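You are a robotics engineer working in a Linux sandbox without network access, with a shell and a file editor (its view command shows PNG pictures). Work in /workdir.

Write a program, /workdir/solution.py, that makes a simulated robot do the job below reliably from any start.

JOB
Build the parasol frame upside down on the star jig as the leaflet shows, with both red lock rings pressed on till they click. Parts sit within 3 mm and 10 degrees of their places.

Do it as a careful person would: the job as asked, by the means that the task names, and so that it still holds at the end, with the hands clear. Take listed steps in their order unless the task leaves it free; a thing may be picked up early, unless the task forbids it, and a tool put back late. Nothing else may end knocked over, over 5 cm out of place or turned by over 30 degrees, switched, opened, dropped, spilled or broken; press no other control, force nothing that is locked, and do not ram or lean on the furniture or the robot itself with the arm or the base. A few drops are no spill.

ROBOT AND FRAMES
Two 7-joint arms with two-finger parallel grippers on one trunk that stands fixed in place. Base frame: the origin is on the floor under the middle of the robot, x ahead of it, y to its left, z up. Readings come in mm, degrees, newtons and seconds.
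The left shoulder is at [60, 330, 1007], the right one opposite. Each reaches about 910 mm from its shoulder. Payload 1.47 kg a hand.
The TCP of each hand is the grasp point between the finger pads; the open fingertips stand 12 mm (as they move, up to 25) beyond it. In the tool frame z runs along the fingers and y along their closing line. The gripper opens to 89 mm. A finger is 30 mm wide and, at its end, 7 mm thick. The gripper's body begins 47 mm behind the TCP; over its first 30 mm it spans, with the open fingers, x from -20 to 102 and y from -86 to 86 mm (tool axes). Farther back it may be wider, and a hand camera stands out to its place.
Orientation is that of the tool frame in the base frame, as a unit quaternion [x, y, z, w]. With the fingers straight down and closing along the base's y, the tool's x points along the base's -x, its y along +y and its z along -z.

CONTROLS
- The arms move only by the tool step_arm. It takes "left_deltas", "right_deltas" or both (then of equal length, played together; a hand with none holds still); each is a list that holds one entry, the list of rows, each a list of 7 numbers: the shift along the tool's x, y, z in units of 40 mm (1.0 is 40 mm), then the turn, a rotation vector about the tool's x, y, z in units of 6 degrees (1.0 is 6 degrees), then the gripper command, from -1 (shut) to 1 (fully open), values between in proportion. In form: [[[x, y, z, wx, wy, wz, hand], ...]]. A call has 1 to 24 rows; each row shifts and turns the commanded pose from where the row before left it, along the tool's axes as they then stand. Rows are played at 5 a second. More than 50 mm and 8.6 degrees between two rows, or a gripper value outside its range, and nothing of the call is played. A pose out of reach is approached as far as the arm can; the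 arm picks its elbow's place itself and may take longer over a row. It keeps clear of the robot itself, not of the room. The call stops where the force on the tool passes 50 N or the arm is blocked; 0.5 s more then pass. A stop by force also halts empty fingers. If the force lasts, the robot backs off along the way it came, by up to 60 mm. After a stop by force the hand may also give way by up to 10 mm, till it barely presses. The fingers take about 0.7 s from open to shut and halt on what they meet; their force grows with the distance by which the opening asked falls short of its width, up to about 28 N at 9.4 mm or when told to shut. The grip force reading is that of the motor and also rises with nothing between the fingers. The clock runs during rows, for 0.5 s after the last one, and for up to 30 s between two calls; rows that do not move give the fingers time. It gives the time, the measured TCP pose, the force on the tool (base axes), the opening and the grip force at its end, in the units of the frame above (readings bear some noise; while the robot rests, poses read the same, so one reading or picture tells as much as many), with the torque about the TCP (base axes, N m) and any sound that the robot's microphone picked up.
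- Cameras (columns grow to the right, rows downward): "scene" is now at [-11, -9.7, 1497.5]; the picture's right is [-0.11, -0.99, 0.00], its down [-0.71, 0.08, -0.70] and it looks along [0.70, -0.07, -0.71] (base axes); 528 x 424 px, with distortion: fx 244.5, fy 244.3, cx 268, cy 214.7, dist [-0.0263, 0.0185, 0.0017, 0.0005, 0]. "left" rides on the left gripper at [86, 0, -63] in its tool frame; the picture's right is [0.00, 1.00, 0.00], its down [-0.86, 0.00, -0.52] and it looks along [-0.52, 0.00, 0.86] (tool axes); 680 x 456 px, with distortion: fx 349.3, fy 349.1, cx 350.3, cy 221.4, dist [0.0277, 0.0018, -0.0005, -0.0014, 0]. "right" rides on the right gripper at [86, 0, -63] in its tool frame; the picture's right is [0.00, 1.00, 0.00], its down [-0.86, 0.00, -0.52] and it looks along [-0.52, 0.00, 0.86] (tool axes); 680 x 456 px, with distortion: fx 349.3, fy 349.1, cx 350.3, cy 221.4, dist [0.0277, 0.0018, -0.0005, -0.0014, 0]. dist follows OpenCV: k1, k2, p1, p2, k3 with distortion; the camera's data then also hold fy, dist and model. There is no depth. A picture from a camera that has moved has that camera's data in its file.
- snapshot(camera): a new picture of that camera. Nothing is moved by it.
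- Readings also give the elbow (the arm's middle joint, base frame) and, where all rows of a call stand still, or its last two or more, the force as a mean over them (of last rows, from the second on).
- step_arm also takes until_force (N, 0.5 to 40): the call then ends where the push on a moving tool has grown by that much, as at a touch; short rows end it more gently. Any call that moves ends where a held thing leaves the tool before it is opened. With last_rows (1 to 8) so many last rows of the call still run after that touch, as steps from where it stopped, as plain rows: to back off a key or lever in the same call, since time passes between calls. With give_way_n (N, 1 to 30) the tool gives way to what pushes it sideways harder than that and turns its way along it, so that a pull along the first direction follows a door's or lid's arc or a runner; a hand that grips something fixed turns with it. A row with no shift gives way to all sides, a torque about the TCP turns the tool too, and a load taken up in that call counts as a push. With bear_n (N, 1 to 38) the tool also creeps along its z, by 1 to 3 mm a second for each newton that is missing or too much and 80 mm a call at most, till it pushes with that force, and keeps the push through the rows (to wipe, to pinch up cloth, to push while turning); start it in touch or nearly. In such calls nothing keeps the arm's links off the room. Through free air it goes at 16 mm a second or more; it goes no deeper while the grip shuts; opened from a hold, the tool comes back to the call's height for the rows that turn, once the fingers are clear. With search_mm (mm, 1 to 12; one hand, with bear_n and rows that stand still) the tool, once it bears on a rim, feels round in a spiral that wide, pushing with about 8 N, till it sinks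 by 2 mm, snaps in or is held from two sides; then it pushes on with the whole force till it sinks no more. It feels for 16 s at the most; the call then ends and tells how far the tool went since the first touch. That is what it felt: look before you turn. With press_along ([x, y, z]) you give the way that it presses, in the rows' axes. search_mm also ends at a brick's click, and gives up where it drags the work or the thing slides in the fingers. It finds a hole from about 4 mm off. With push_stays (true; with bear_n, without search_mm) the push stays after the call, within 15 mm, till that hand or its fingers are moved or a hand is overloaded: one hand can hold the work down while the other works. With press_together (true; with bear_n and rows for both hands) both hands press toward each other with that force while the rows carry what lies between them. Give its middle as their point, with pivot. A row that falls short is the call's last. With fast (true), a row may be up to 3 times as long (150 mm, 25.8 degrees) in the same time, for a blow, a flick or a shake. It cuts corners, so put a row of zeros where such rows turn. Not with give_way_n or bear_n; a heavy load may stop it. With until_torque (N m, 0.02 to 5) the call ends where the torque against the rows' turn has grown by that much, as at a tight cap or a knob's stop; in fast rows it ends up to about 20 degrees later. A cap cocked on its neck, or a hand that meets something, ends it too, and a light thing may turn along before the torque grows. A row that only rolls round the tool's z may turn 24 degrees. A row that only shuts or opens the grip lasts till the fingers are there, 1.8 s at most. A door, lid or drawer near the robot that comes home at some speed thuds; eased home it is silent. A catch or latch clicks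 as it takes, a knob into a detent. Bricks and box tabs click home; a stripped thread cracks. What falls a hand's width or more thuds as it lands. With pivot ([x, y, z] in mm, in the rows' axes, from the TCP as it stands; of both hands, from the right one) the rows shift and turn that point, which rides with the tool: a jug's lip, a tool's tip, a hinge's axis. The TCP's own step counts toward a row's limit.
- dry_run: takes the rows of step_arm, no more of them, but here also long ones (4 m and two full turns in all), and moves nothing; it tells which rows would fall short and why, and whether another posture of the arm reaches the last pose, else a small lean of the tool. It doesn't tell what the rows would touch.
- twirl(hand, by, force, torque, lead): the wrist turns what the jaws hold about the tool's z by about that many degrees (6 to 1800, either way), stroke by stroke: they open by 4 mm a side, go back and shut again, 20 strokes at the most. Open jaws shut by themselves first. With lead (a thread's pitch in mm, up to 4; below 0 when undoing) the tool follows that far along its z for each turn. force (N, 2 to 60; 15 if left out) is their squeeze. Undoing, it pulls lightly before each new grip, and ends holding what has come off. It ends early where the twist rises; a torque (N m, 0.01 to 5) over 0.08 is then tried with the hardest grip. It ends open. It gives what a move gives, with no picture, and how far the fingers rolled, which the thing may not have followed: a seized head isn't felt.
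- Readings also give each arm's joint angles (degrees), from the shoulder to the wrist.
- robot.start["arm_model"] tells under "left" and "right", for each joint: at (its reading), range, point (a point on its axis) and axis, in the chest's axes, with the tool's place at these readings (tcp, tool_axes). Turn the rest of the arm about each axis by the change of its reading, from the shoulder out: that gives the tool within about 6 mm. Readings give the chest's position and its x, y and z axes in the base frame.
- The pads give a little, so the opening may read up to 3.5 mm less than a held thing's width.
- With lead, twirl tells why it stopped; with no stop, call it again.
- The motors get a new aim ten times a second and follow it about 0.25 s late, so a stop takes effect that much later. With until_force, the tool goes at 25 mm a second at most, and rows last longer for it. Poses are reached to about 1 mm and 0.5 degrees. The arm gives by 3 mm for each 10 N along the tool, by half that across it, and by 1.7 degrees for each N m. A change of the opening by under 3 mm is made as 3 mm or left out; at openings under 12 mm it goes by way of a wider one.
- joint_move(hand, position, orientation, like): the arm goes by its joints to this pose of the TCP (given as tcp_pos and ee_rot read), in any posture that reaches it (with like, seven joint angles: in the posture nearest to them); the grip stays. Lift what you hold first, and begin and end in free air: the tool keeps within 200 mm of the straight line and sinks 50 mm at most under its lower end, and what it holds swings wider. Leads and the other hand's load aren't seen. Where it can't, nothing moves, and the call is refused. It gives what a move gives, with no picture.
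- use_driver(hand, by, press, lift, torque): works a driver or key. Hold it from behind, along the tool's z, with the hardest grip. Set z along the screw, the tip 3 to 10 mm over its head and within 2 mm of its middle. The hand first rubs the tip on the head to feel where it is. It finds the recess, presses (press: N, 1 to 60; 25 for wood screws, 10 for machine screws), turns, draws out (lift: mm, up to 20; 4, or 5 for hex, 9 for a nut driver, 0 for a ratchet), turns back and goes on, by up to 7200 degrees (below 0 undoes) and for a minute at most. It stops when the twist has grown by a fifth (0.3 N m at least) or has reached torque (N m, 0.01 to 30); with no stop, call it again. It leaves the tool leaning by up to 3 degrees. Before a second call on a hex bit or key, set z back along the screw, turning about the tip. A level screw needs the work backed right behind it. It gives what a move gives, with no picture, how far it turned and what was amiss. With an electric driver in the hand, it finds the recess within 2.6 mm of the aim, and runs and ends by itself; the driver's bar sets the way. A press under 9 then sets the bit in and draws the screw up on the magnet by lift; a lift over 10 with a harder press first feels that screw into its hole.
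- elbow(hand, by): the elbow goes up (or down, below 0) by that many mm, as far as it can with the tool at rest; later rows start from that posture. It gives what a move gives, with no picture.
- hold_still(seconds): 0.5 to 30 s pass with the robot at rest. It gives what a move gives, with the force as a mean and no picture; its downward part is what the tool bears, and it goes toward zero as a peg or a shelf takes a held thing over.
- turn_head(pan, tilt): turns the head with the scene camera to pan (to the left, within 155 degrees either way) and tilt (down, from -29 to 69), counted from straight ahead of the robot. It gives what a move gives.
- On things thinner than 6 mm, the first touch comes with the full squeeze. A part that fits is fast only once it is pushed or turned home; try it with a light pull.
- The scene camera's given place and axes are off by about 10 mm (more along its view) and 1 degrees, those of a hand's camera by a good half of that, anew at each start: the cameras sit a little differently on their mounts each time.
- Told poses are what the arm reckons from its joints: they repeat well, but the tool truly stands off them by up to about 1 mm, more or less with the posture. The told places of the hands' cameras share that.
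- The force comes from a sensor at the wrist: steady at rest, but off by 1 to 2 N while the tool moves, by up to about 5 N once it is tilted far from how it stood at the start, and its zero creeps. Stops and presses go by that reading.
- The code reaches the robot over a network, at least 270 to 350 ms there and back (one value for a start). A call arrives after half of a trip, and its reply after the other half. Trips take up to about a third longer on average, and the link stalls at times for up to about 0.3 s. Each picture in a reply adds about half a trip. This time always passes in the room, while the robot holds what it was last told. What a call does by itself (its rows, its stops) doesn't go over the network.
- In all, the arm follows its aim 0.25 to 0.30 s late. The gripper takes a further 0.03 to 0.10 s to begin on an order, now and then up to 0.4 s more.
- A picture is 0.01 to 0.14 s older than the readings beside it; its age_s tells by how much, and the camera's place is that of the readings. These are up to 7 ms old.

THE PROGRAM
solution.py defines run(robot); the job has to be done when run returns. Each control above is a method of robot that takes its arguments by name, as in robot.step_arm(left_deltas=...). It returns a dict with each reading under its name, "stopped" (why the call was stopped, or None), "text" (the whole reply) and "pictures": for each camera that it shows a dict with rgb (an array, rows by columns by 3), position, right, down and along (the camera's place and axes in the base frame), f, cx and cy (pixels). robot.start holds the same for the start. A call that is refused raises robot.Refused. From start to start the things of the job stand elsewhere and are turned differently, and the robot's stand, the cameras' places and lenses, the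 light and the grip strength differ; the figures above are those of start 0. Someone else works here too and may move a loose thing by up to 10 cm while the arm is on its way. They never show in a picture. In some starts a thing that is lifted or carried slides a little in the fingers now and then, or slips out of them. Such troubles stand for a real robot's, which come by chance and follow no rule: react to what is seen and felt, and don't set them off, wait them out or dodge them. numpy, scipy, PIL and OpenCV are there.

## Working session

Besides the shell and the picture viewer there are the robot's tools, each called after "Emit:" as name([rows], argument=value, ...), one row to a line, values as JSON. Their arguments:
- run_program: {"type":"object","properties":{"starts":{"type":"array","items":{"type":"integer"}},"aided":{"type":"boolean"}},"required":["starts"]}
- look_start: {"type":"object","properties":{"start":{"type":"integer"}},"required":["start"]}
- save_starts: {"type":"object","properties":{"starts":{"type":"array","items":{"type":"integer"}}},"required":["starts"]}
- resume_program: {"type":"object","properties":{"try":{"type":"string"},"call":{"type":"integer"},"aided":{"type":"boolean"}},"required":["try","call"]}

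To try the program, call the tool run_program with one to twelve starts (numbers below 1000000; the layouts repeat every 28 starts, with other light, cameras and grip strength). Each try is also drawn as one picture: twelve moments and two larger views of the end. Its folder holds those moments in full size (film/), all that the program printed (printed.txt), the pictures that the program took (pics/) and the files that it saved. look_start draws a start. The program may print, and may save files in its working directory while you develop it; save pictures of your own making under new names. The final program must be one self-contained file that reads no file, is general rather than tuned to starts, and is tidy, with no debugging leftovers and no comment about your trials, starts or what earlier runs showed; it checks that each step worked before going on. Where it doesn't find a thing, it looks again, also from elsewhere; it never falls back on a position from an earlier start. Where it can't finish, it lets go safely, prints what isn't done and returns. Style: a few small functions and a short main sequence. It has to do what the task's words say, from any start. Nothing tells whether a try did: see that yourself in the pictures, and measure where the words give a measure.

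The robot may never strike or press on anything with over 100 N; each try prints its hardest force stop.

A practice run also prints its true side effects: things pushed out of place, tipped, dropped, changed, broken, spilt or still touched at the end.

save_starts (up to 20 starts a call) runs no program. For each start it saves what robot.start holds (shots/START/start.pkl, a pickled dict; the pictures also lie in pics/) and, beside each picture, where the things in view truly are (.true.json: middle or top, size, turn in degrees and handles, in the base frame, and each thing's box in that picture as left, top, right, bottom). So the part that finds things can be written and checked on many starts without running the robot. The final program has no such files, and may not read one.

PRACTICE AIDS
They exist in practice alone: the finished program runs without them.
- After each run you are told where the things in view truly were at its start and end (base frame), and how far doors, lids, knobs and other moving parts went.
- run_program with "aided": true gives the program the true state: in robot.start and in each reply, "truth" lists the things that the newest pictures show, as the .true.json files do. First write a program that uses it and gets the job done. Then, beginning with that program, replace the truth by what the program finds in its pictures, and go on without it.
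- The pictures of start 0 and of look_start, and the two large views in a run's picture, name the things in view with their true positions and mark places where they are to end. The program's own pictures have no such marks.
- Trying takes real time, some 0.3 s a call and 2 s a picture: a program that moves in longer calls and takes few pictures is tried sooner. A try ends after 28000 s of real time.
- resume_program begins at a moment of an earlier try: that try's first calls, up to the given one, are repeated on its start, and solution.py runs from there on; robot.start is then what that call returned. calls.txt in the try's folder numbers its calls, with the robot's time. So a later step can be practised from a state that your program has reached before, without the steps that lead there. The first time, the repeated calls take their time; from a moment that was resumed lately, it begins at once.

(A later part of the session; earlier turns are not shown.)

```bash
cd /workdir && ls && wc -l src/*.py && cat src/a_base.py
```

```text
__pycache__
build.sh
cal0.pkl
dev.py
ed.py
far.pkl
final.py
kin.py
lib0.py
mkfinal.py
mkspoke.py
old
pics
rep.py
runs
shots
sol.py
solution.py
src
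start0
summ.py
t1.py
t2.py
t_blk.py
t_blk2.py
t_cal.py
t_cal2.py
t_cal3.py
t_cal4.py
t_cal5.py
t_cal6.py
t_cal7.py
t_cal8.py
t_err.py
t_far.py
t_far2.py
t_far3.py
t_far4.py
t_find.py
t_fing.py
t_hy.py
t_inh.py
t_inh2.py
t_inh3.py
t_lie.py
t_moved.py
t_piv.py
t_plan.py
t_pre.py
t_re.py
t_re2.py
t_rod.py
t_round.py
t_slide.py
t_sp3.py
t_sp4.py
t_sp5.py
t_spoke.py
t_spoke2.py
t_stale.py
t_stale2.py
t_stat.py
t_thr.py
t_tri.py
t_v1.py
t_v2.py
t_v3.py
t_v4.py
t_yaw.py
up.py
vis0.py
wrapper.py
  534 src/a_base.py
  154 src/b_round.py
  278 src/c_take.py
  106 src/d_rods.py
  177 src/e_rods.py
   76 src/f_main.py
 1325 total
"""Builds the parasol frame upside down on the star jig.

Lengths are in mm and angles in degrees. A pose is a 4 x 4 matrix in the base frame.
"""
import contextlib
import itertools

import cv2
import numpy as np
from scipy.optimize import least_squares
from scipy.spatial.transform import Rotation

SHOULDERS = {"left": np.array([60, 330, 1007.0]), "right": np.array([60, -330, 1007.0])}
STRETCH = 642                   # the farthest that the wrist gets from the shoulder
OPEN = 89                       # the widest opening of the fingers
CLEAR = 925                     # height of the TCP at which a hand clears the work
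LOWEST = 855                    # the lowest that the TCP goes for a look
X, Y, Z = np.eye(3)


class Trouble(Exception):
    """A step did not work."""


# ---------------------------------------------------------------- poses

def shift(*by):
    pose = np.eye(4)
    pose[:3, 3] = np.hstack(by)
    return pose


def turn(vector):
    pose = np.eye(4)
    pose[:3, :3] = cv2.Rodrigues(np.radians(vector, dtype=float))[0]
    return pose


def nudge(six):
    """A shift and a rotation vector as one pose."""
    return shift(six[:3]) @ turn(six[3:])


def inv(pose):
    return np.linalg.inv(pose)


def carry(pose, points):
    return np.asarray(points, float) @ pose[:3, :3].T + pose[:3, 3]


def place_of(pose):
    return pose[:3, 3].copy()


def rotation_of(pose):
    return Rotation.from_matrix(pose[:3, :3]).as_rotvec(degrees=True)


def length(vector):
    return np.linalg.norm(vector, axis=-1)


def unit(vector):
    return vector / (length(vector)[..., None] + 1e-9)


def bearing(vector):
    return np.degrees(np.arctan2(vector[1], vector[0]))


def heading(yaw):
    return np.stack([np.cos(np.radians(yaw)), np.sin(np.radians(yaw)), 0 * yaw], -1)


def wrap(angle, period=360):
    return (angle + period / 2) % period - period / 2


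def tilt_of(pose):
    return np.degrees(np.arccos(np.clip(pose[2, 2], -1, 1)))


def levelled(pose, height):
    return shift(pose[:2, 3], height) @ turn(Z * bearing(pose[:, 0]))


def hand(yaw, pitch=0, roll=0):
    """The tool with its camera's side towards yaw, and its fingers leaning that way by pitch."""
    return turn(Z * yaw) @ turn(Y * -pitch) @ turn(X * (roll + 180))


def lean_and_yaw(pose):
    """Splits a tool's pose so that it is turn(lean) @ hand(yaw)."""
    axis = np.cross(-Z, pose[:3, 2])
    lean = unit(axis) * (180 - tilt_of(pose))
    return lean, bearing((turn(-lean) @ pose)[:, 0])


# ---------------------------------------------------------------- pictures

CAMERA = shift(86.1, 0, -63.3) @ turn(Z * 90) @ turn(X * -31.15)       # about where a hand's camera is, in the tool's frame


def finger_tip(opening):
    """How far the fingertips stand beyond the TCP."""
    return np.interp(opening, [36, 60, OPEN], [24.4, 20, 11.5])


def blur(image, sigma):
    return cv2.GaussianBlur(image, (0, 0), sigma)


class View:
    """A picture from a hand's camera, in colours relative to the jig's plate.

    told is the camera's pose as the robot gives it, and camera its true pose.
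    """

    def __init__(self, picture, arm):
        self.told = shift(picture["position"])
        axes = np.column_stack([picture["right"], picture["down"], picture["along"]])
        self.told[:3, :3] = Rotation.from_matrix(axes).as_matrix()
        self.camera = self.told @ arm.mount
        self.focus = np.array([picture["f"], picture["fy"]])
        self.centre = np.array([picture["cx"], picture["cy"]])
        self.lens = picture["dist"]
        self.tool, self.reading = self.told @ inv(arm.camera), arm.pose
        self.rgb = (picture["rgb"] / arm.white).astype(np.float32)
        self.free = np.ones(self.rgb.shape[:2], np.uint8)
        tip, half = finger_tip(arm.opening), arm.opening / 2
        outline = [(-0.7, tip), (8, tip), (14.5, tip - 8), (-0.7, -35), (27, -35)]
        for side in (-1, 1):
            self.hide(carry(self.tool, [(x, side * (half + y), z + 0.7) for x in (-16, 16) for y, z in outline]))

    def pixels(self, points, camera=None):
        seen = carry(inv(self.camera if camera is None else camera), points)
        x, y = np.moveaxis(np.clip(seen[..., :2] / np.maximum(seen[..., 2:], 1), -3, 3), -1, 0)
        k1, k2, p1, p2, k3 = self.lens
        r2 = x * x + y * y
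        k = 1 + r2 * (k1 + r2 * (k2 + r2 * k3))
        bent = [x * k + 2 * p1 * x * y + p2 * (r2 + 2 * x * x), y * k + 2 * p2 * x * y + p1 * (r2 + 2 * y * y)]
        return np.stack(bent, -1) * self.focus + self.centre

    def hide(self, corners):
        """Leaves out the part of the picture that a convex body covers."""
        cv2.fillConvexPoly(self.free, cv2.convexHull(np.rint(self.pixels(corners)).astype(np.int32)), 0)

    def colours(self, pixels):
        """The colours at a table of pixels; NaN where nothing is seen."""
        pixels = pixels.astype(np.float32)
        rgb = cv2.remap(self.rgb, pixels, None, cv2.INTER_LINEAR, borderMode=cv2.BORDER_REPLICATE)
        rgb[cv2.remap(self.free, pixels, None, cv2.INTER_NEAREST) == 0] = np.nan
        return rgb

    def plan(self, middle, half, step):
        """The picture laid on the level square about middle, and the place of each of its cells."""
        ticks = np.arange(-half, half + step / 2, step)
        places = middle + ticks[:, None, None] * Y + ticks[None, :, None] * X
        return self.colours(self.pixels(places)), places


def brightness(rgb):
    return rgb.mean(-1)


def darkness(rgb):
    return -brightness(rgb)


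def dimness(rgb):
    """Darkness to which the red lines do not add."""
    return -rgb[..., 0]


def redness(rgb):
    return (rgb[..., 0] - rgb[..., 1]) / (brightness(rgb) + 0.06)


def greenness(rgb):
    return (rgb[..., 1] - (rgb[..., 0] + rgb[..., 2]) / 2) / (brightness(rgb) + 0.06)


def warmth(rgb):
    return (rgb[..., 0] - rgb[..., 2]) / (brightness(rgb) + 0.06)


def purple(rgb):
    """Red and blue together: high on the grey plate, low on the green table."""
    return (rgb[..., 0] + rgb[..., 2]) / 2


# ---------------------------------------------------------------- arms

class Arm:
    """One arm with its gripper and camera. aim is the pose that it was last told."""

    def __init__(self, robot, side):
        self.robot, self.side, self.shoulder = robot, side, SHOULDERS[side]
        self.outward = np.sign(self.shoulder[1])
        self.camera, self.mount, self.white, self.jig = CAMERA, np.eye(4), np.full(3, 170.0), None
        self.read(robot.start)
        self.aim, self.grip, self.heard = self.pose, OPEN, ""
        self.racked, self.grasps, self.taken_at, self.lost_at, self.hub_yaw = [], [], None, None, 0

    def read(self, reply):
        self.pose = shift(reply[self.side + "_tcp_pos"])
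        self.pose[:3, :3] = Rotation.from_quat(reply[self.side + "_ee_rot"]).as_matrix()
        self.opening = reply[self.side + "_width"]
        self.force = np.array(reply[self.side + "_ft_force"])
        self.joints = np.array(reply[self.side + "_joint angles"])

    def azimuth(self, place):
        return bearing(place - self.shoulder)

    def stretch(self, pose):
        """How far from the shoulder the wrist has to be for this pose."""
        arm = carry(pose, -247 * Z) - self.shoulder
        along = arm @ pose[:3, 2]
        return np.hypot(length(arm - along * pose[:3, 2]) - 76, along)

    def strain(self, pose):
        """0 for an easy pose, 1 at the limit of the arm: stretched, folded up, or with the wrist wound up."""
        wrist = carry(pose, -247 * Z)
        folded = (400 - min(length((wrist - self.shoulder)[:2]), length((place_of(pose) - self.shoulder)[:2]) + 40)) / 165
        wound = (abs(wrap(lean_and_yaw(pose)[1] - self.azimuth(wrist))) - 120) / 100
        return max(0, (self.stretch(pose) - 560) / (STRETCH - 560), folded, wound)

    def rows(self, poses):
        steps = [inv(a) @ b for a, b in zip([self.aim] + poses, poses)]
        return [[*map(float, np.r_[place_of(s) / 40, rotation_of(s) / 6, 2 * self.grip / OPEN - 1])] for s in steps]

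    def play(self, poses, **options):
        """Goes through the poses. Returns whether it got to the last one."""
        for first in range(0, len(poses), 24):
            batch = poses[first:first + 24]
            reply = self.robot.step_arm(**{self.side + "_deltas": [self.rows(batch)]}, **options)
            self.read(reply)
            self.heard += reply["text"]
            self.aim, lag = batch[-1], inv(batch[-1]) @ self.pose
            if self.grip == 0 and self.opening < 0.8:
                self.aim, self.lost_at = self.pose, place_of(self.pose)
                raise Trouble("the fingers are empty")
            if reply["stopped"] or length(self.force) < 4 and (length(place_of(lag)) > 8 or length(rotation_of(lag)) > 3):
                self.aim = self.pose
                return False
            if length(self.force) < 1.5:
                self.aim = self.aim @ nudge(0.25 * np.r_[place_of(lag), rotation_of(lag)])
        return True

    def route(self, origin, goal, step):
        """Poses on the straight way to the goal, with a turn that keeps the wrist within its range."""
        (lean, yaw), (new_lean, new_yaw) = lean_and_yaw(origin), lean_and_yaw(goal)
        start, end = place_of(origin), place_of(goal)
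        spin = wrap(new_yaw - yaw)
        if abs(spin) > 30:
            yaw_by_wrist = self.azimuth(place_of(self.pose)) + self.outward * self.joints[6]
            yaw = yaw_by_wrist + wrap(yaw - yaw_by_wrist)
            spin = self.azimuth(end) + wrap(new_yaw - self.azimuth(end)) - yaw
        count = max(length(end - start) / step, np.hypot(spin, length(new_lean - lean)) / 7)
        shares = np.cumsum([0.5] + [1] * int(count) + [0.6, 0.2]) if count > 0.02 else np.ones(1)
        return [shift(start + s * (end - start)) @ turn(lean + s * (new_lean - lean)) @ hand(yaw + s * spin)
                for s in shares / shares[-1]]

    def reach(self, *goals, step=45):
        poses = []
        for goal in goals:
            poses += self.route(poses[-1] if poses else self.aim, goal, step)
        return self.play(poses + poses[-1:])

    def go(self, *goals, step=45):
        if not self.reach(*goals, step=step):
            raise Trouble(f"the {self.side} arm did not get to {place_of(goals[-1]).round()}")

    def aloft(self, pose, height=CLEAR):
        """The pose raised clear of the work, and drawn in if that is out of reach."""
        pose = shift(Z * max(height - pose[2, 3], 0)) @ pose
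        while self.stretch(pose) > STRETCH:
            pose = shift(-5 * heading(self.azimuth(place_of(pose)))) @ pose
        return pose

    def flipped(self):
        """Whether the shoulder or the wrist has turned over, towards the limits of its joints."""
        return (abs(self.joints[[0, 2, 4]]) > [120, 100, 165]).any() or abs(self.joints[4]) > 90 and self.joints[5] < 0

    def unwind(self, goal):
        """Goes by the joints to the arm's plain posture, if there is a way: well above the goal, or else on the way to it."""
        azimuth = self.azimuth(place_of(goal))
        halfway = shift(self.shoulder + 420 * heading(azimuth)) @ hand(azimuth)
        if not self.reach(self.aloft(self.aim, CLEAR + 70)):
            self.reach(halfway)
        for pose in (self.aloft(goal, CLEAR + 70), halfway):
            like = self.outward * np.array([-azimuth, 0, 0, 0, 0, 0, wrap(lean_and_yaw(pose)[1] - azimuth)]) + [0, 0, 0, 100, 0, 70, 0]
            with contextlib.suppress(self.robot.Refused):
                self.read(self.robot.joint_move(hand=self.side, position=place_of(pose).tolist(), like=like.tolist(),
                                                orientation=Rotation.from_matrix(pose[:3, :3]).as_quat().tolist()))
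                self.aim = pose
                return
            log('REFUSED unwind')

    def travel(self, goal):
        """Goes up, over and down to the goal."""
        if self.flipped() or not self.reach(self.aloft(self.aim), self.aloft(goal)) or self.flipped():
            self.unwind(goal)
            self.go(self.aloft(goal))
        if length(place_of(goal - self.aim)) > 2:
            self.go(goal)

    def lift(self, by, step=20):
        self.go(shift(Z * by) @ self.aim, step=step)

    def feel(self, goal, force, step=2.0):
        """Moves straight on to the goal, without turning. Returns how far short a touch stopped it."""
        start, way = self.aim, place_of(goal) - place_of(self.aim)
        shares = np.linspace(0, 1, int(length(way) / step) + 2)[1:]
        done = self.play([shift(share * way) @ start for share in shares], until_force=force)
        return 0 if done else length(place_of(goal) - place_of(self.aim))

    def settle(self, goal, point):
        """Goes to the goal, and corrects the aim till this point of the tool is where the goal puts it."""
        self.go(goal, step=10)
        for _ in range(2):
            miss = (carry(goal, point) - carry(self.pose, point)) * [1, 1, 0]
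            if not 0.35 < length(miss) < 2.5:
                break
            self.play([shift(miss) @ self.aim] * 3)

    def fingers(self, opening):
        self.grip = opening
        self.play([self.aim] * 2)

    def look(self):
        return View(self.robot.snapshot(camera=self.side)["pictures"][self.side], self)

    def viewpoint(self, target, distance, twist=0, lean=31):
        """A pose in reach with the camera aimed at the target; lean 31 without twist looks straight down."""
        back = shift(-carry(CAMERA, distance * Z))
        for more, swing in sorted(itertools.product(range(0, 40, 4), range(-120, 121, 15)), key=lambda c: c[0] + abs(c[1])):
            yaw = self.azimuth(target) + swing
            pose = shift(target) @ turn(heading(yaw - 90) * (lean + more)) @ hand(yaw + twist) @ back
            pose = shift(max(LOWEST - pose[2, 3], 0) * unit(place_of(pose @ CAMERA) - target)) @ pose
            if self.strain(pose) < 0.9:
                return pose
        raise Trouble(f"the {self.side} camera cannot get to see {target.round()}")

    def look_at(self, target, distance, twist=0, lean=31):
        self.grip = OPEN
        self.travel(self.viewpoint(target, distance, twist, lean))
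        return self.look()

    def park(self):
        self.travel(shift(400, 500 * self.outward, 1020) @ hand(0))


# ---------------------------------------------------------------- fitting lines and edges

class Marks:
    """Points on a line or an edge of a model.

    The shade, a function of the colours, is higher on a line of this width than beside it;
    without a width it falls along `across`, over an edge.
    """

    def __init__(self, points, along, across, shade, least, width=0, run=1.5):
        self.points, self.along, self.across = (a.reshape(-1, 3) for a in np.broadcast_arrays(points, along, across))
        self.shade, self.least, self.width, self.run = shade, least, width, run

    def seek(self, view, pose, reach):
        """Finds the marks within reach of where the pose puts them: (points, pixels, normals per mm)."""
        at, along, across = (view.pixels(carry(pose, self.points + d)) for d in (0, self.along, self.across))
        along, across = along - at, across - at
        normal = unit(along)[:, ::-1] * [1, -1]
        normal *= np.where((normal * across).sum(1) < 0, -1, 1)[:, None]
        scale = view.focus[0] / length(carry(pose, self.points) - place_of(view.camera))
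        wing = np.hypot(0.9 * self.width * scale, 2.5) if self.width else np.full(len(at), 1.3)
        ticks = np.linspace(-1, 1, 2 * int(2 * reach * np.median(scale)) + 9)
        offsets = ticks * reach * scale[:, None]

        def shade_at(by):
            spots = at[:, None] + normal[:, None] * (offsets + by[:, None])[..., None]
            return self.shade(np.mean([view.colours(spots + k * self.run * along[:, None]) for k in (-1, -0.3, 0.3, 1)], 0))

        before, after = shade_at(-wing), shade_at(wing)
        if self.width:
            middle = (shade_at(-wing / 4) + shade_at(wing / 4)) / 2
            score = middle - np.maximum(before, after)
        else:
            score = before - after
        score = np.nan_to_num(score, nan=-9)
        top = score.argmax(1)[:, None]
        peak = np.take_along_axis(score, top, 1)
        near = abs(offsets - np.take_along_axis(offsets, top, 1)) < wing[:, None] + 0.5
        weight = np.clip(score - peak / 2, 0, None) * near + 1e-9
        found = at + normal * ((weight * offsets).sum(1) / weight.sum(1))[:, None]
        good = (peak[:, 0] > self.least) & ~(near & (score == -9)).any(1) & (abs(ticks[top[:, 0]]) < 1)
        return self.points[good], found[good], (normal / scale[:, None])[good]


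def misses(view, pose, sighting, camera=None):
    """How far, in mm, the pose puts marks from where they were seen."""
    points, pixels, normals = sighting
    return ((view.pixels(carry(pose, points), camera) - pixels) * normals).sum(1)


def sight(view, pose, marks, reach):
    return [np.concatenate(column) for column in zip(*(m.seek(view, pose, reach) for m in marks))]


def fit_marks(views, marks, pose, doubt, reaches, pivot=0 * Z):
    """The pose that puts the marks where the views show them; doubt is how far it may be off, along and about its axes."""
    def moved(six):
        return pose @ shift(pivot) @ nudge(six * doubt) @ shift(-pivot)

    def errors(six):
        return np.concatenate([misses(view, moved(six), sighting) for view, sighting in seen] + [0.1 * six])

    six = np.zeros(6)
    for reach in reaches:
        seen = [(view, sight(view, moved(six), marks, reach)) for view in views]
        six = least_squares(errors, six, loss="soft_l1" if reach > 3 else "cauchy", f_scale=0.3, max_nfev=15).x
    return moved(six)


def agreeing(view, pose, marks, within=0.7):
    """How many of the marks are seen where the pose puts them."""
    return int((abs(misses(view, pose, sight(view, pose, marks, 2.5))) < within).sum())


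# ---------------------------------------------------------------- the jig

# The jig's frame lies in the middle of its plate's top, with x along a red line.
TABLE, BOARD = -5.6, 3.4        # heights in that frame
SPOKES = heading(60.0 * np.arange(6))[:, None]
SIDES = heading(30 + 60.0 * np.arange(6))[:, None]
RED_LINES = Marks(SPOKES * np.arange(28, 130, 5)[:, None], SPOKES, np.cross(Z, SPOKES), redness, 0.05, width=1)
PLATE_EDGES = Marks(140.2 * SIDES + np.cross(Z, SIDES) * np.arange(-55, 56, 10)[:, None],
                    np.cross(Z, SIDES), SIDES, purple, 0.08)
JIG_MARKS = [RED_LINES, PLATE_EDGES]


def hexagon(yaw, step):
    """+1 on the plate and -1 on a band about it."""
    ticks = np.arange(-190, 191, step)
    cells = ticks[:, None, None] * Y + ticks[None, :, None] * X
    out = (cells @ heading(yaw + 30 + 60.0 * np.arange(6)).T).max(-1)
    inside, band = (out < 138) & (out > 100), (out > 142) & (out < 162)
    return (inside / inside.sum() - band / band.sum()).astype(np.float32)


def spot_jig(view, level):
    """The jig's rough pose, from the grey hexagon on the green table."""
    rgb, places = view.plan(np.r_[view.camera[:2, 3], level], 480, 4)
    grey = np.nan_to_num(np.min([2 - 16 * greenness(rgb), 4 - 10 * warmth(rgb), 8 * brightness(rgb) - 3], 0).clip(-1, 1))
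    scores = np.array([cv2.filter2D(grey, -1, hexagon(yaw, 4), borderType=cv2.BORDER_CONSTANT) for yaw in range(0, 60, 3)])
    best = np.unravel_index(scores.argmax(), scores.shape)
    if scores[best] < 0.9:
        raise Trouble("the jig is not in view")
    return shift(places[best[1:]]) @ turn(Z * 3 * best[0])


def sight_jig(arm, view):
    """The jig's pose as this view has it. The jig is loose, so the arm keeps track of it."""
    jig = fit_marks([view], JIG_MARKS, arm.jig, [4, 4, 2, 0.3, 0.3, 1], (9, 4, 2))
    if agreeing(view, jig, JIG_MARKS) < 30:
        raise Trouble("the jig is not where it was")
    arm.jig = levelled(jig, arm.jig[2, 3])
    return jig


def finger_edges(side):
    """The outline of an open finger, in the tool's frame."""
    edges = (([(15, y, 10.5) for y in (47, 48.5, 50)], Y, Z), ([(x, 44.4, 10) for x in range(-10, 11, 5)], X, Z),
             ([(-13.85, 44.4, z) for z in range(-14, 7, 5)], Z, -X), ([(15, 52.5, z) for z in (0, 4, 8)], Z, side * Y))
    return [Marks(np.multiply(points, [1, side, 1]), along, across, darkness, 0.1) for points, along, across in edges]


FINGERS = finger_edges(-1) + finger_edges(1)


def spot_fingers(views):
    """Roughly how far the camera is off its told place, by where the dark fingers stand in all of the views."""
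    light = blur(np.max([brightness(view.rgb) for view in views], 0).clip(0, 0.5), 3)
    offsets = np.array(list(itertools.product(range(-18, 19, 2), repeat=3)), float)
    points, across = (np.concatenate(column) for column in zip(*((marks.points, marks.across) for marks in FINGERS)))

    def light_beside(side):
        seen = carry(inv(views[0].told) @ views[0].tool, points + side * across) - offsets[:, None]
        return cv2.remap(light, views[0].pixels(seen, np.eye(4)).astype(np.float32), None, cv2.INTER_LINEAR, borderMode=cv2.BORDER_REPLICATE)

    return offsets[(light_beside(1) - light_beside(-1)).sum(1).argmax()]


def fit_mount(views, jig):
    """How the camera is off its told pose and how the jig lies, so that the jig and the fingers are where the views show them."""
    def errors(x):
        return np.concatenate([misses(view, pose, sighting, view.told @ nudge(x[:6])) for view, *sightings in seen
                               for pose, sighting in zip((jig @ nudge(x[6:]), view.tool), sightings)] + [0.3 * x / doubt])

    x, doubt = np.r_[spot_fingers(views), np.zeros(9)], np.array([5, 5, 8, 1, 1, 1, 20, 20, 10, 0.1, 0.1, 5])
    log('fingers', x[:3])
    for reach in (24, 12, 5, 2):
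        for view in views:
            view.camera = view.told @ nudge(x[:6])
        seen = [(view, sight(view, jig @ nudge(x[6:]), JIG_MARKS, reach), sight(view, view.tool, FINGERS, min(reach, 3))) for view in views]
        x = least_squares(errors, x, loss="soft_l1", f_scale=0.4, max_nfev=30).x
    return nudge(x[:6]), jig @ nudge(x[6:])


def calibrate(arm, jig):
    """Finds how the camera sits on the hand, its white, and the jig's pose, from several looks at the jig."""
    arm.robot.tag = "cal"  # dev
    views = [arm.look_at(place_of(jig), *how) for how in ((290, -75, 12), (240, -10, 55), (300, 0, 8), (290, 75, 12))]
    camera = shift(np.mean([place_of(inv(view.reading) @ view.told - CAMERA) for view in views], 0)) @ CAMERA
    plate = carry(jig, SIDES * np.arange(40, 120, 10)[:, None])
    white = np.nanmedian([view.colours(view.pixels(plate)) for view in views], axis=(0, 1, 2))
    for view in views:
        view.rgb, view.tool, view.free[:] = view.rgb / white, view.told @ inv(camera), 1
    mount, jig = fit_mount(views, jig)
    log('cal', six(mount), sum(agreeing(view, jig, JIG_MARKS) for view in views), sum(agreeing(view, view.tool, FINGERS) for view in views), place_of(jig), place_of(camera - CAMERA))
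    if sum(agreeing(view, jig, JIG_MARKS) for view in views) < 300 or sum(agreeing(view, view.tool, FINGERS) for view in views) < 50:
        raise Trouble("the jig's lines or the fingers are not seen well enough")
    arm.camera, arm.mount, arm.white, arm.jig = camera, mount, arm.white * white, levelled(jig, jig[2, 3])


def find_jig(arm):
    """Finds the jig and calibrates the camera on it. A jig that was known keeps the numbers of its spokes."""
    for x, y in ((560, 0), (560, 200), (560, -200), (400, 0), (700, 0)):
        with contextlib.suppress(Trouble):
            arm.robot.tag = "over"  # dev
            jig = spot_jig(arm.look_at(np.array([x, y, 745.0]), 430), 745)
            if arm.jig is not None:
                jig = jig @ turn(Z * 60 * round(bearing((inv(jig) @ arm.jig)[:, 0]) / 60))
            return calibrate(arm, jig)
    raise Trouble("the jig was not found")
```

```bash
cd /workdir && cat src/b_round.py src/c_take.py
```

```text
# ---------------------------------------------------------------- seeing hubs and rings

SIDE, TOP, BORE, HOLE = (255 * np.eye(4)).tolist()      # the kinds of face, a channel each
FLOOR = [100, 155, 0, 0]
TONES = np.float32([[1, -0.3], [1, 0.5], [0.9, -0.4], [0.4, 0], [0, 0]])    # their usual cover and shading, and the rim's
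TONE_HOLD = np.diag(np.float32([12, 7, 4, 1, 3]))


def circle(radius, height):
    return heading(np.arange(0.0, 360, 18)) * radius + Z * height


def prism(base, height, look=TOP):
    """An upright convex body: its corners, those of its top and of its base, and how its top looks."""
    return np.r_[base, base + Z * height], base + Z * height, base, look


def crown():
    """The six teeth of a hub, each a floor and a wall, with a slot along x."""
    rim = 16.5 * heading(np.linspace(-23, 23, 4))
    floor, wall = np.r_[rim, [(8, 2.4, 0), (8, -2.4, 0)]], np.r_[rim, [(13.7, 4.7, 0), (13.7, -4.7, 0)]]
    return [prism(carry(turn(Z * yaw), base), *rest)
            for base, *rest in ((floor, 4, FLOOR), (wall, 9)) for yaw in range(30, 360, 60)]


def blackness(rgb):
    """How much like a hub each pixel is: darker than the ground, or without colour on coloured ground."""
    edge = np.r_[rgb[0], rgb[-1], rgb[:, 0], rgb[:, -1]]
    edge = edge[np.isfinite(edge[:, 0])]
    ground = np.median(edge, 0) if len(edge) else np.array([0.45, 0.65, 0.5])
    light = rgb[..., 2] / ground[2]
    if greenness(ground) < 0.08 and warmth(ground) < 0.2:
        return np.clip(2 - 2.8 * light, 0, 1 - scarlet(rgb))
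    plain = np.minimum(1.5 - 2 * np.maximum(greenness(rgb) / 0.2, warmth(rgb) / 0.42), 1.7 - 1.5 * brightness(rgb))
    return np.clip(np.maximum(2 - 4.2 * light, plain), 0, 1 - scarlet(rgb))


def scarlet(rgb):
    return np.clip((redness(rgb) - 0.38) / 0.4, 0, 1)


class Round:
    """A hub or a ring: prisms about a bore. Its frame lies in the middle of its underside."""

    def __init__(self, name, shade, prisms, bore, height, girth, hold):
        self.name, self.shade, self.height, self.girth, self.hold = name, shade, height, girth, hold
        polygons = [polygon for *outlines, _ in prisms for polygon in outlines] + [circle(bore / 2, z) for z in (0, height)]
        self.points, self.breaks = np.concatenate(polygons), np.cumsum([len(p) for p in polygons])[:-1]
        self.middles = np.array([body.mean(0) for body, *_ in prisms])
        self.looks = [look for *_, look in prisms]
        self.middle = shift(Z * height / 2)

    def draw(self, view, pose, corner, size):
        """The share of each pixel, in a square of the picture, that sides, tops and the bore's wall cover."""
        spots = (view.pixels(carry(pose, self.points)) - corner) * 3 + 1
        *hulls, foot, mouth = (cv2.convexHull(p) for p in np.split(spots.astype(np.float32), self.breaks))
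        canvas = np.zeros((3 * size, 3 * size, 4), np.uint8)

        def fill(polygon, look):
            cv2.fillConvexPoly(canvas, np.rint(polygon * 8).astype(np.int32), look, shift=3)

        eye = carry(inv(pose), place_of(view.camera))
        over = 1 if eye[2] > 9 else -1
        for i in np.argsort(self.middles @ (unit(eye * [1, 1, 0]) + over * Z / 100) + [100 * over * (look is TOP) for look in self.looks]):
            fill(hulls[3 * i], SIDE)
            fill(*(hulls[3 * i + 1], self.looks[i]) if over > 0 else (hulls[3 * i + 2], TOP))
        fill(mouth if over > 0 else foot, BORE)
        area, hole = cv2.intersectConvexConvex(foot, mouth)
        if area > 1:
            fill(hole, HOLE)
        return cv2.resize(canvas, (size, size), interpolation=cv2.INTER_AREA).astype(np.float32) / 255

    def patch(self, view, pose):
        """The square of the picture about the part: corner, size, the part's cover and shading, and where they count."""
        middle = place_of(pose @ self.middle)
        size = int(view.focus[0] / length(middle - place_of(view.camera)) * (self.height / 2 + 48))
        corner = np.rint(view.pixels(middle) - size / 2)
        rgb = view.colours(corner + np.stack(np.meshgrid(range(size), range(size)), -1))
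        cover = np.nan_to_num(self.shade(rgb)).astype(np.float32)
        light, inner = np.log(np.nan_to_num(brightness(rgb)) + 0.05), cv2.erode(cover, np.ones((3, 3))) + 1e-6
        light -= np.average(light, weights=inner)
        light *= 0.4 / (np.sqrt(np.average(light ** 2, weights=inner)) + 0.05)
        return corner, size, np.dstack([cover, inner * light]), np.isfinite(rgb[..., :1])

    def mismatch(self, view, pose, patch, sigma):
        """The picture less the drawing, whose faces and rim take the tones that suit best."""
        corner, size, shown, valid = patch
        faces = self.draw(view, pose, corner, size)
        cover = blur(faces.sum(2), 1.5)
        faces = blur(np.dstack([faces, 4 * cover * (1 - cover)]) * valid, sigma).reshape(-1, 5)
        shown = blur(shown, sigma).reshape(-1, 2)
        tones = np.linalg.solve(faces.T @ faces + TONE_HOLD ** 2, faces.T @ shown + TONE_HOLD ** 2 @ TONES)
        return np.r_[faces @ tones - shown, TONE_HOLD @ (tones - TONES)].ravel()

    def fit(self, views, pose, doubt, blurs, yaw=0):
        """The pose in which the part looks most like the views, and how much of it does not match.

        doubt is how far the pose may be off along and about the part's axes, turned by yaw.
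        """
        axes = self.middle @ turn(Z * yaw)
        patches, doubt = [self.patch(view, pose) for view in views], np.array(doubt, float)

        def moved(six):
            return pose @ axes @ nudge(six) @ inv(axes)

        def errors(six, sigma):
            return np.concatenate([self.mismatch(view, moved(six), patch, sigma) for view, patch in zip(views, patches)])

        six, free = np.zeros(6), doubt > 0
        for sigma in np.repeat(blurs, 3):
            steps = np.diag([0.3, 0.3, 0.6, 2, 2, 2])[free] * sigma
            slopes = np.array([(errors(six + s, sigma) - errors(six - s, sigma)) / (2 * s.sum()) for s in steps])
            prior = np.diag(2 / doubt[free] ** 2)
            six[free] -= 1.3 * np.linalg.solve(slopes @ slopes.T + prior, slopes @ errors(six, sigma) + prior @ six[free])
        return moved(six), (errors(six, 1) ** 2).sum() / (sum((patch[2] ** 2).sum() for patch in patches) + 1)


NOTCH = Round("notch", blackness, crown() + [prism(circle(8.5, 4), 16)], bore=12.5, height=20, girth=17, hold=10.5)
RUNNER = Round("runner", blackness, crown() + [prism(circle(8.5, 4), 16), prism(circle(7.4, 20), 16)],
               bore=8.5, height=36, girth=17, hold=10.5)
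RING = Round("ring", scarlet, [(np.r_[circle(15.5, 0), circle(16.5, 1), circle(16.5, 7)], circle(15.8, 8), circle(15.5, 0), TOP)],
             bore=17.5, height=8, girth=33, hold=1.5)


def spot_rounds(view, part, level):
    """Places in the view where a blot of the part's colour and size lies on the table, the boards or the jig."""
    rgb, places = view.plan(np.r_[view.camera[:2, 3], level + part.height / 3], 400, 2)
    distance = length(np.stack(np.meshgrid(*[np.arange(-44, 45, 2)] * 2), -1))

    def mean(image, inner, outer):
        mask = (distance >= inner) & (distance < outer)
        return cv2.filter2D(image, -1, (mask / mask.sum()).astype(np.float32), borderType=cv2.BORDER_CONSTANT)

    shade = part.shade(rgb)
    bench = (greenness(rgb) > 0.12) | (warmth(rgb) > 0.3) | (brightness(rgb) > 0.65)
    strange = np.nan_to_num(np.maximum(shade, ~bench), nan=0.5)
    score = mean(np.nan_to_num(shade), 8, 16) - 1.5 * mean(strange, 26, 40)
    peaks = np.argwhere((score > 0.35) & (score == cv2.dilate(score, np.ones((21, 21)))))
    return [(score[tuple(peak)], places[tuple(peak)]) for peak in peaks]


def pose_round(views, part, place):
    """The pose of a part that is near the place, upright, leaning or lying, and how much of it does not match."""
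    def ranked(poses, blurs):
        return sorted((part.fit(views, pose, [8, 8, 8, 30, 30, 20], blurs) for pose in poses), key=lambda fit: fit[1])

    def tilted(lean, step):
        return [shift(place) @ turn(lean * heading(yaw)) @ inv(part.middle) for yaw in range(0, 360, step)]

    place = place_of(part.fit(views, shift(place) @ inv(part.middle), [8, 8, 8, 0, 0, 0], [5, 3])[0] @ part.middle)
    lying = [pose for pose, _ in ranked(tilted(80 if part is RING else 120, 30), [2.5])[:2]]
    poses = tilted(0, 360) + tilted(25, 60) + lying + ([] if part is RING else tilted(180, 360))
    fits = ranked([pose @ turn(Z * yaw) for pose in poses for yaw in ([0] if part is RING else [0, 20, 40])], [2])
    return ranked([pose for pose, _ in fits[:5]], [1.5, 0.8])[0]
# ---------------------------------------------------------------- handling hubs and rings

POST_TOP, COLLAR, SHOULDER = 108, 14, 61.5      # heights in the jig's frame
CROWN = 11                                      # height of a ring over its hub's underside
LYING = 48                                      # a part that is tilted by more has fallen over
CORNER = np.array([-15, 0, 24.4])               # the fingertips' lower corner, when the fingers lean towards the camera


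def obstacles(arm):
    """The tops of what stands in the hand's way: the jig's post, its forks and ribs, and the rack."""
    spoke = [(0, 0, POST_TOP), (60, 0, 52), (88, 0, 46), (118, 0, 48), (142, -6, 74), (142, 6, 74), (163, 0, 74)]
    return np.concatenate([carry(arm.jig @ turn(Z * yaw), spoke) for yaw in range(0, 360, 60)] + arm.racked)


def clearance(pose, opening, tops):
    """How near the hand, on its way down to this pose, comes to what stands under the tops; below 0 where they meet."""
    half = opening / 2
    boxes = np.array([(-22, 102, 52, -77, -47), (-30, 30, 52, -160, -77), (-56, -33, 17, -115, -78), (-12, 12, 52 + 0.8 * half, -58, -33),
                      (-12, 12, half + 37, -33, -24), (-15, 15, half + 24, -24, -10), (-15, 15, half + 15, -10, 16), (-15, 15, half + 8, 16, 24.4)])
    x, y, z = carry(inv(pose), (tops - Z * np.arange(0, 61, 10)[:, None, None]).reshape(-1, 3)).T[..., None]
    back, front, side, top, bottom = boxes.T
    outside = np.stack([np.maximum(back - x, x - front), abs(y) - side, np.maximum(top - z, z - bottom)], -1)
    return (length(outside.clip(0)) + outside.max(-1).clip(max=0)).min()


def crowding(pose, opening, tops):
    """A cost that grows as the hand gets within 8 mm of something."""
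    return max(8 - clearance(pose, opening, tops), 0) / 4


def ground_under(jig, pose):
    """The height of what a level part in about this pose lies on: the plate, a board or the table."""
    x, y, z = place_of(inv(jig) @ pose)
    if (SIDES @ [x, y, 0]).max() < 140:
        return jig[2, 3]
    return jig[2, 3] + min((TABLE, BOARD), key=lambda level: abs(level - z))


def examine_round(arm, part, place):
    """Three close looks at a place: the pose of a loose part there, or None, and the view from above."""
    views = [arm.look_at(place, *how) for how in ((210, -40, 12), (220, 0, 55), (190, 0, 31))]
    pose, mismatch = pose_round(views, part, place)
    middle = place_of(inv(arm.jig) @ pose @ part.middle)
    log('examine', six(pose), tilt_of(pose), mismatch)
    if mismatch > 0.38 or not -10 < middle[2] < 50 or length(middle[:2]) < 15:
        return None, views[-1]
    if tilt_of(pose) < 8.5:
        pose = part.fit(views, levelled(pose, ground_under(arm.jig, pose)), [2, 2, 0, 0, 0, 5], [0.8])[0]
    elif tilt_of(pose) < LYING:
        sunk = max(arm.jig[2, 3] + TABLE + 16 * np.sin(np.radians(tilt_of(pose))) - pose[2, 3], 0)
        pose = part.fit(views, shift(Z * sunk) @ pose, [2, 2, 0, 3, 3, 5], [0.8])[0]
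    return pose, views[-1]


def lookouts(arm):
    """Places to look down on: where a part was lost, where this arm's parts are laid out, and about the jig."""
    offsets = (-30, 320), (-200, 200), (100, 350), (-150, 480), (0, 80), (-80, -80), (100, -40)
    lost = [] if arm.lost_at is None else [np.r_[arm.lost_at[:2], arm.jig[2, 3]]]
    return lost + [place_of(arm.jig) + [x, y * arm.outward, 0] for x, y in offsets]


def find_round(arm, part):
    """Seeks the part on the jig and on this arm's side of it. Returns its pose, and a view from above."""
    arm.robot.tag = "find " + part.name  # dev
    for lookout in lookouts(arm):
        spots = [(length(place - lookout) / 500 - score, place) for score, place in spot_rounds(arm.look_at(lookout, 380), part, arm.jig[2, 3])
                 if length(place - place_of(arm.jig)) > 20 and (place[1] - arm.jig[1, 3]) * arm.outward > -175]
        for _, place in sorted(spots, key=lambda spot: spot[0])[:2]:
            pose, view = examine_round(arm, part, place)
            if pose is not None:
                return pose, view
    raise Trouble("none was found")


def clutter(view, grasp, part, level):
    """How uneven, by the view, the ground is where the fingertips come down."""
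    spots = [[(x, side * (part.girth / 2 + y), 0) for x in range(-12, 13, 2)] for side in (-1, 1) for y in range(2, 19, 2)]
    under = shift(carry(grasp, CORNER)[:2], level) @ turn(Z * lean_and_yaw(grasp)[1])
    rgb = np.nan_to_num(view.colours(view.pixels(carry(under, spots))), nan=0.5)
    return warmth(rgb).std() + np.log(brightness(rgb) + 0.05).std()


def awkward(arm, pose):
    return arm.strain(pose) ** 2 + abs(wrap(lean_and_yaw(pose)[1] - arm.azimuth(place_of(pose)))) / 200


def tried(arm, grasp, within):
    """How many earlier grasps were made here, turned by less than this from the one at hand."""
    return sum(length(place_of(grasp - other)) < 10 + within and length(rotation_of(inv(grasp) @ other)) < within for other in arm.grasps)


def round_grasp(arm, part, pose, view):
    """The best way to hold the part by the fingertips' corners; one that was tried before counts for less."""
    grasps, tops = [], obstacles(arm)
    for yaw, pitch in itertools.product(range(0, 360, 10), (45, 39) if tilt_of(pose) > 1 else (45,)):
        grasp = pose @ shift(Z * part.hold) @ hand(yaw, pitch) @ shift(-CORNER)
        tips = carry(grasp, [(x, y * (part.girth / 2 + 13), 24.4) for x in (-15, 15) for y in (-1, 1)])
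        strain = max(arm.strain(grasp), arm.strain(shift(Z * 50) @ grasp))
        if strain < 0.95 and tilt_of(grasp) > 124 and tips[:, 2].min() > arm.jig[2, 3] + TABLE + 1:
            skew = abs(wrap(yaw, 60)) / 100 if part is not RING else 5 * clutter(view, grasp, part, pose[2, 3])
            crowd = crowding(grasp, part.girth + 10, tops) + crowding(shift(Z * 50) @ grasp, part.girth + 30, tops)
            grasps.append((awkward(arm, grasp) + skew + 3 * abs(grasp[2, 1]) + (45 - pitch) / 40 + tried(arm, grasp, 25) + crowd, grasp))
    if not grasps:
        raise Trouble("it lies out of reach")
    return min(grasps, key=lambda grasp: grasp[0])[1]


def shut_on(arm, girth, grasp, slack):
    """Lowers the fingers to the grasp and shuts them on a part that is this wide."""
    arm.grasps.append(grasp)
    arm.go(shift(Z * 20) @ grasp)
    if arm.feel(grasp, 3, step=3) > slack:
        raise Trouble("the fingers met something on their way down")
    arm.fingers(0)
    arm.taken_at, arm.lost_at = arm.pose, None
    if abs(arm.opening - girth + 0.5) > 2.5:
        arm.fingers(arm.opening + 10)
        raise Trouble("the fingers did not shut on it squarely")


def take_round(arm, part, pose, view):
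    """Picks the part up. Returns its pose in the hand."""
    arm.robot.tag = "pre " + part.name  # dev
    grasp = round_grasp(arm, part, pose, view)
    arm.grip = part.girth + 30
    arm.travel(shift(Z * 50) @ grasp)
    seen, mismatch = part.fit([arm.look()], pose, [4, 4, 0, 0, 0, 5], [3, 1])
    log('pre', six(inv(pose) @ seen), mismatch)
    if mismatch > 0.6 or length(place_of(seen - pose)) > 4:
        raise Trouble("it has moved")
    arm.grip = part.girth + (8 if part is RING else 12)
    shut_on(arm, part.girth, shift(place_of(seen - pose)) @ grasp, 3 if part is RING else 6)
    arm.lift(60)
    return inv(arm.taken_at) @ seen


def in_hand(view, part, held):
    """Where the held part sits in the fingers, by the view. The pads centre it and set it square."""
    middle = place_of(held @ part.middle) * [1, 0, 1]
    held = shift(middle) @ turn(np.degrees(np.cross(held[:3, 2], unit(held[:3, 2] * [1, 0, 1])))) @ shift(-place_of(held)) @ held
    doubt = [4, 1, 1, 0, 3, 0] if part is RING else [4, 1, 2, 0, 8, 10]
    pose, mismatch = part.fit([view], view.tool @ held @ inv(part.middle), doubt, [3, 1.5, 0.8], bearing(held[1, :2]) + 90)
    log('in_hand', six(inv(view.tool @ held @ inv(part.middle)) @ pose), mismatch)
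    if mismatch > 0.5:
        raise Trouble("it does not sit in the fingers as it should")
    return inv(view.tool) @ pose


def over_post(arm, jig, part, held, height):
    """The easiest pose of the hand that holds a part on the post's axis, a hub with its slots over the red lines."""
    poses = [jig @ shift(Z * height) @ turn(Z * yaw) @ inv(held) for yaw in range(0, 360, 10 if part is RING else 60)]
    return min(poses, key=lambda pose: awkward(arm, pose) + length(rotation_of(inv(arm.aim) @ pose)) / 300)


def slide_down(arm, way):
    """Lowers the held part along the post. Returns how far short it has stayed.

    Where it catches, the hand gives way and goes on from there; where that gains nothing, it feels about in a spiral.
    """
    deepest, floor, stalls = arm.aim, arm.aim[2, 3] - way, 0
    for _ in range(24):
        short = arm.feel(shift(Z * (floor - arm.aim[2, 3])) @ arm.aim, min(6 + stalls, 10), step=2)
        log('thread', stalls, short, place_of(arm.pose), arm.force)
        if short < 7.5:
            break
        if arm.pose[2, 3] < deepest[2, 3] - 0.7:
            deepest, stalls = shift(0.2 * arm.force * [1, 1, 0]) @ arm.pose, 0
            arm.play([deepest])
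        else:
            stalls += 1
            arm.go(shift(2 * Z + (0.8 + stalls / 5) * heading(137.5 * stalls)) @ deepest, step=5)
    return short


def thread(arm, part, held, height):
    """Slides the held part down the post to this height and lets go. What is on the post is not drawn off again."""
    arm.robot.tag = "inhand " + part.name  # dev
    held = in_hand(arm.look(), part, held)
    arm.travel(over_post(arm, arm.jig, part, held, POST_TOP + 12))
    view = arm.look()
    jig, held = sight_jig(arm, view), in_hand(view, part, held)
    arm.settle(over_post(arm, jig, part, held, POST_TOP + 6), place_of(held))
    if slide_down(arm, POST_TOP + 9 - height) > POST_TOP - 7 - height:
        raise Trouble("it does not go onto the post")
    arm.fingers(part.girth + 10)
    arm.lift(30)


def bare_places(arm):
    """Places on this arm's side where the table is bare, each with the room about it."""
    level = arm.jig[2, 3] + TABLE
    view = arm.look_at(np.array([500, arm.jig[1, 3] + 250 * arm.outward, level]), 430)
    rgb, places = view.plan(np.r_[view.camera[:2, 3], level], 300, 5)
    room = 5 * cv2.distanceTransform((greenness(rgb) > 0.1).astype(np.uint8), cv2.DIST_L2, 3)
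    good = (room > 35) & ((places[..., 1] - arm.jig[1, 3]) * arm.outward > 0)
    return list(zip(places[::4, ::4][good[::4, ::4]], room[::4, ::4][good[::4, ::4]]))


def set_upright(arm, pose):
    """Takes a part that has fallen over by its rim, turns it as far towards upright as the hand can, and puts it on the table."""
    arm.robot.tag = "upend"  # dev
    tops = obstacles(arm)

    def hold(place, yaw, pitch):
        return shift(place) @ hand(yaw, pitch) @ shift(5, 0, -20)

    def cost(grasp):
        return 10 * (arm.strain(shift(Z * 50) @ grasp) > 0.9 or arm.strain(grasp) > 0.9) + awkward(arm, grasp) + crowding(grasp, 45, tops)

    yaws = range(0, 360, 20) if tilt_of(pose) > 160 else [bearing(pose[:, 2])]
    grasps = [(hold(carry(pose, 4.5 * Z), yaw, pitch), pitch) for yaw in yaws for pitch in range(-25, 21, 5)]
    grasp, pitch = min(grasps, key=lambda way: cost(way[0]) + way[1] / 30 + tried(arm, way[0], 4) / 4)
    ends = [(hold(place + 8 * Z, arm.azimuth(place) + swing, min(pitch + tilt_of(pose), 60)), room)
            for place, room in bare_places(arm) for swing in (-60, -30, 0, 30, 60)]
    if not ends or cost(grasp) > 10:
        raise Trouble("it has fallen over where it cannot be set up")
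    end = min(ends, key=lambda way: cost(way[0]) + 60 / way[1])[0]
    log('upend', place_of(grasp), pitch, cost(grasp), place_of(end), cost(end))
    arm.grip = RING.girth + 10
    arm.travel(shift(Z * 50) @ grasp)
    shut_on(arm, RING.girth, grasp, 6)
    arm.travel(shift(Z * 60) @ end)
    arm.feel(end, 2, step=3)
    arm.fingers(RING.girth + 12)
    arm.lost_at = place_of(end)
    arm.lift(50)


def bring_round(arm, part, height, astray):
    """Takes a hub or a ring, or the one that sits astray on the post, and threads it."""
    pose, view = astray or find_round(arm, part)
    if tilt_of(pose) > LYING:
        set_upright(arm, pose)
    else:
        thread(arm, part, take_round(arm, part, pose, view), height)


def fit_on_post(views, jig, part, height, yaw, blurs):
    """The pose of a part that is on the post at this height and about this yaw, and how much of it does not match."""
    for view in views:
        view.hide(carry(jig, np.r_[circle(6.5 if height < SHOULDER else 4.5, height + part.height), circle(4.5, POST_TOP)]))
    return part.fit(views, jig @ shift(Z * height) @ turn(Z * yaw), [0.7, 0.7, 0.7, 0, 0, 20], blurs)


def on_post(arm, part, height):
    """Whether the part sits where it belongs; and its pose with the view, if it is on the post at all."""
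    arm.robot.tag = "after " + part.name  # dev
    view = arm.look_at(carry(arm.jig, Z * height), 225, 0, 50)
    jig = sight_jig(arm, view)
    fits = [fit_on_post([view], jig, part, height, yaw, [3, 1.5, 0.8]) for yaw in ([0] if part is RING else [0, 20, 40])]
    pose, mismatch = min(fits, key=lambda fit: fit[1])
    log('on_post', six(inv(jig) @ pose), mismatch)
    if mismatch > 0.5:
        return False, None
    arm.hub_yaw = wrap(bearing((inv(jig) @ pose)[:, 0]), 60)
    return part is RING or abs(arm.hub_yaw) < 6, (pose, view)


def press(arm, height):
    """Presses on the ring at this height, with a fingertip on either side of the post, till it clicks."""
    arm.robot.tag = "press"  # dev
    held = inv(shift(Z * RING.height) @ hand(0, 45) @ shift(-CORNER))
    arm.grip = 22
    arm.travel(over_post(arm, arm.jig, RING, held, POST_TOP))
    above = over_post(arm, sight_jig(arm, arm.look()), RING, held, height + 6)
    arm.go(shift(Z * (POST_TOP - height - 6)) @ above)
    if arm.feel(shift(-10 * Z) @ above, 4, step=3) > 9:
        raise Trouble("the fingers met something on their way down")
    arm.heard = ""
    for _ in range(12):
        arm.play([shift(share * (0.3 * arm.force * [1, 1, 0] - 3 * Z)) @ arm.aim for share in np.linspace(0.2, 1, 5)])
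        clicked = "snap" in arm.heard or "click" in arm.heard
        if clicked or arm.force[2] > 35:
            break
    log('snap', clicked, arm.force)
    arm.reach(shift(Z * 10) @ arm.pose, shift(Z * 40) @ arm.pose, step=8)
    if not clicked:
        raise Trouble("it did not click")
```

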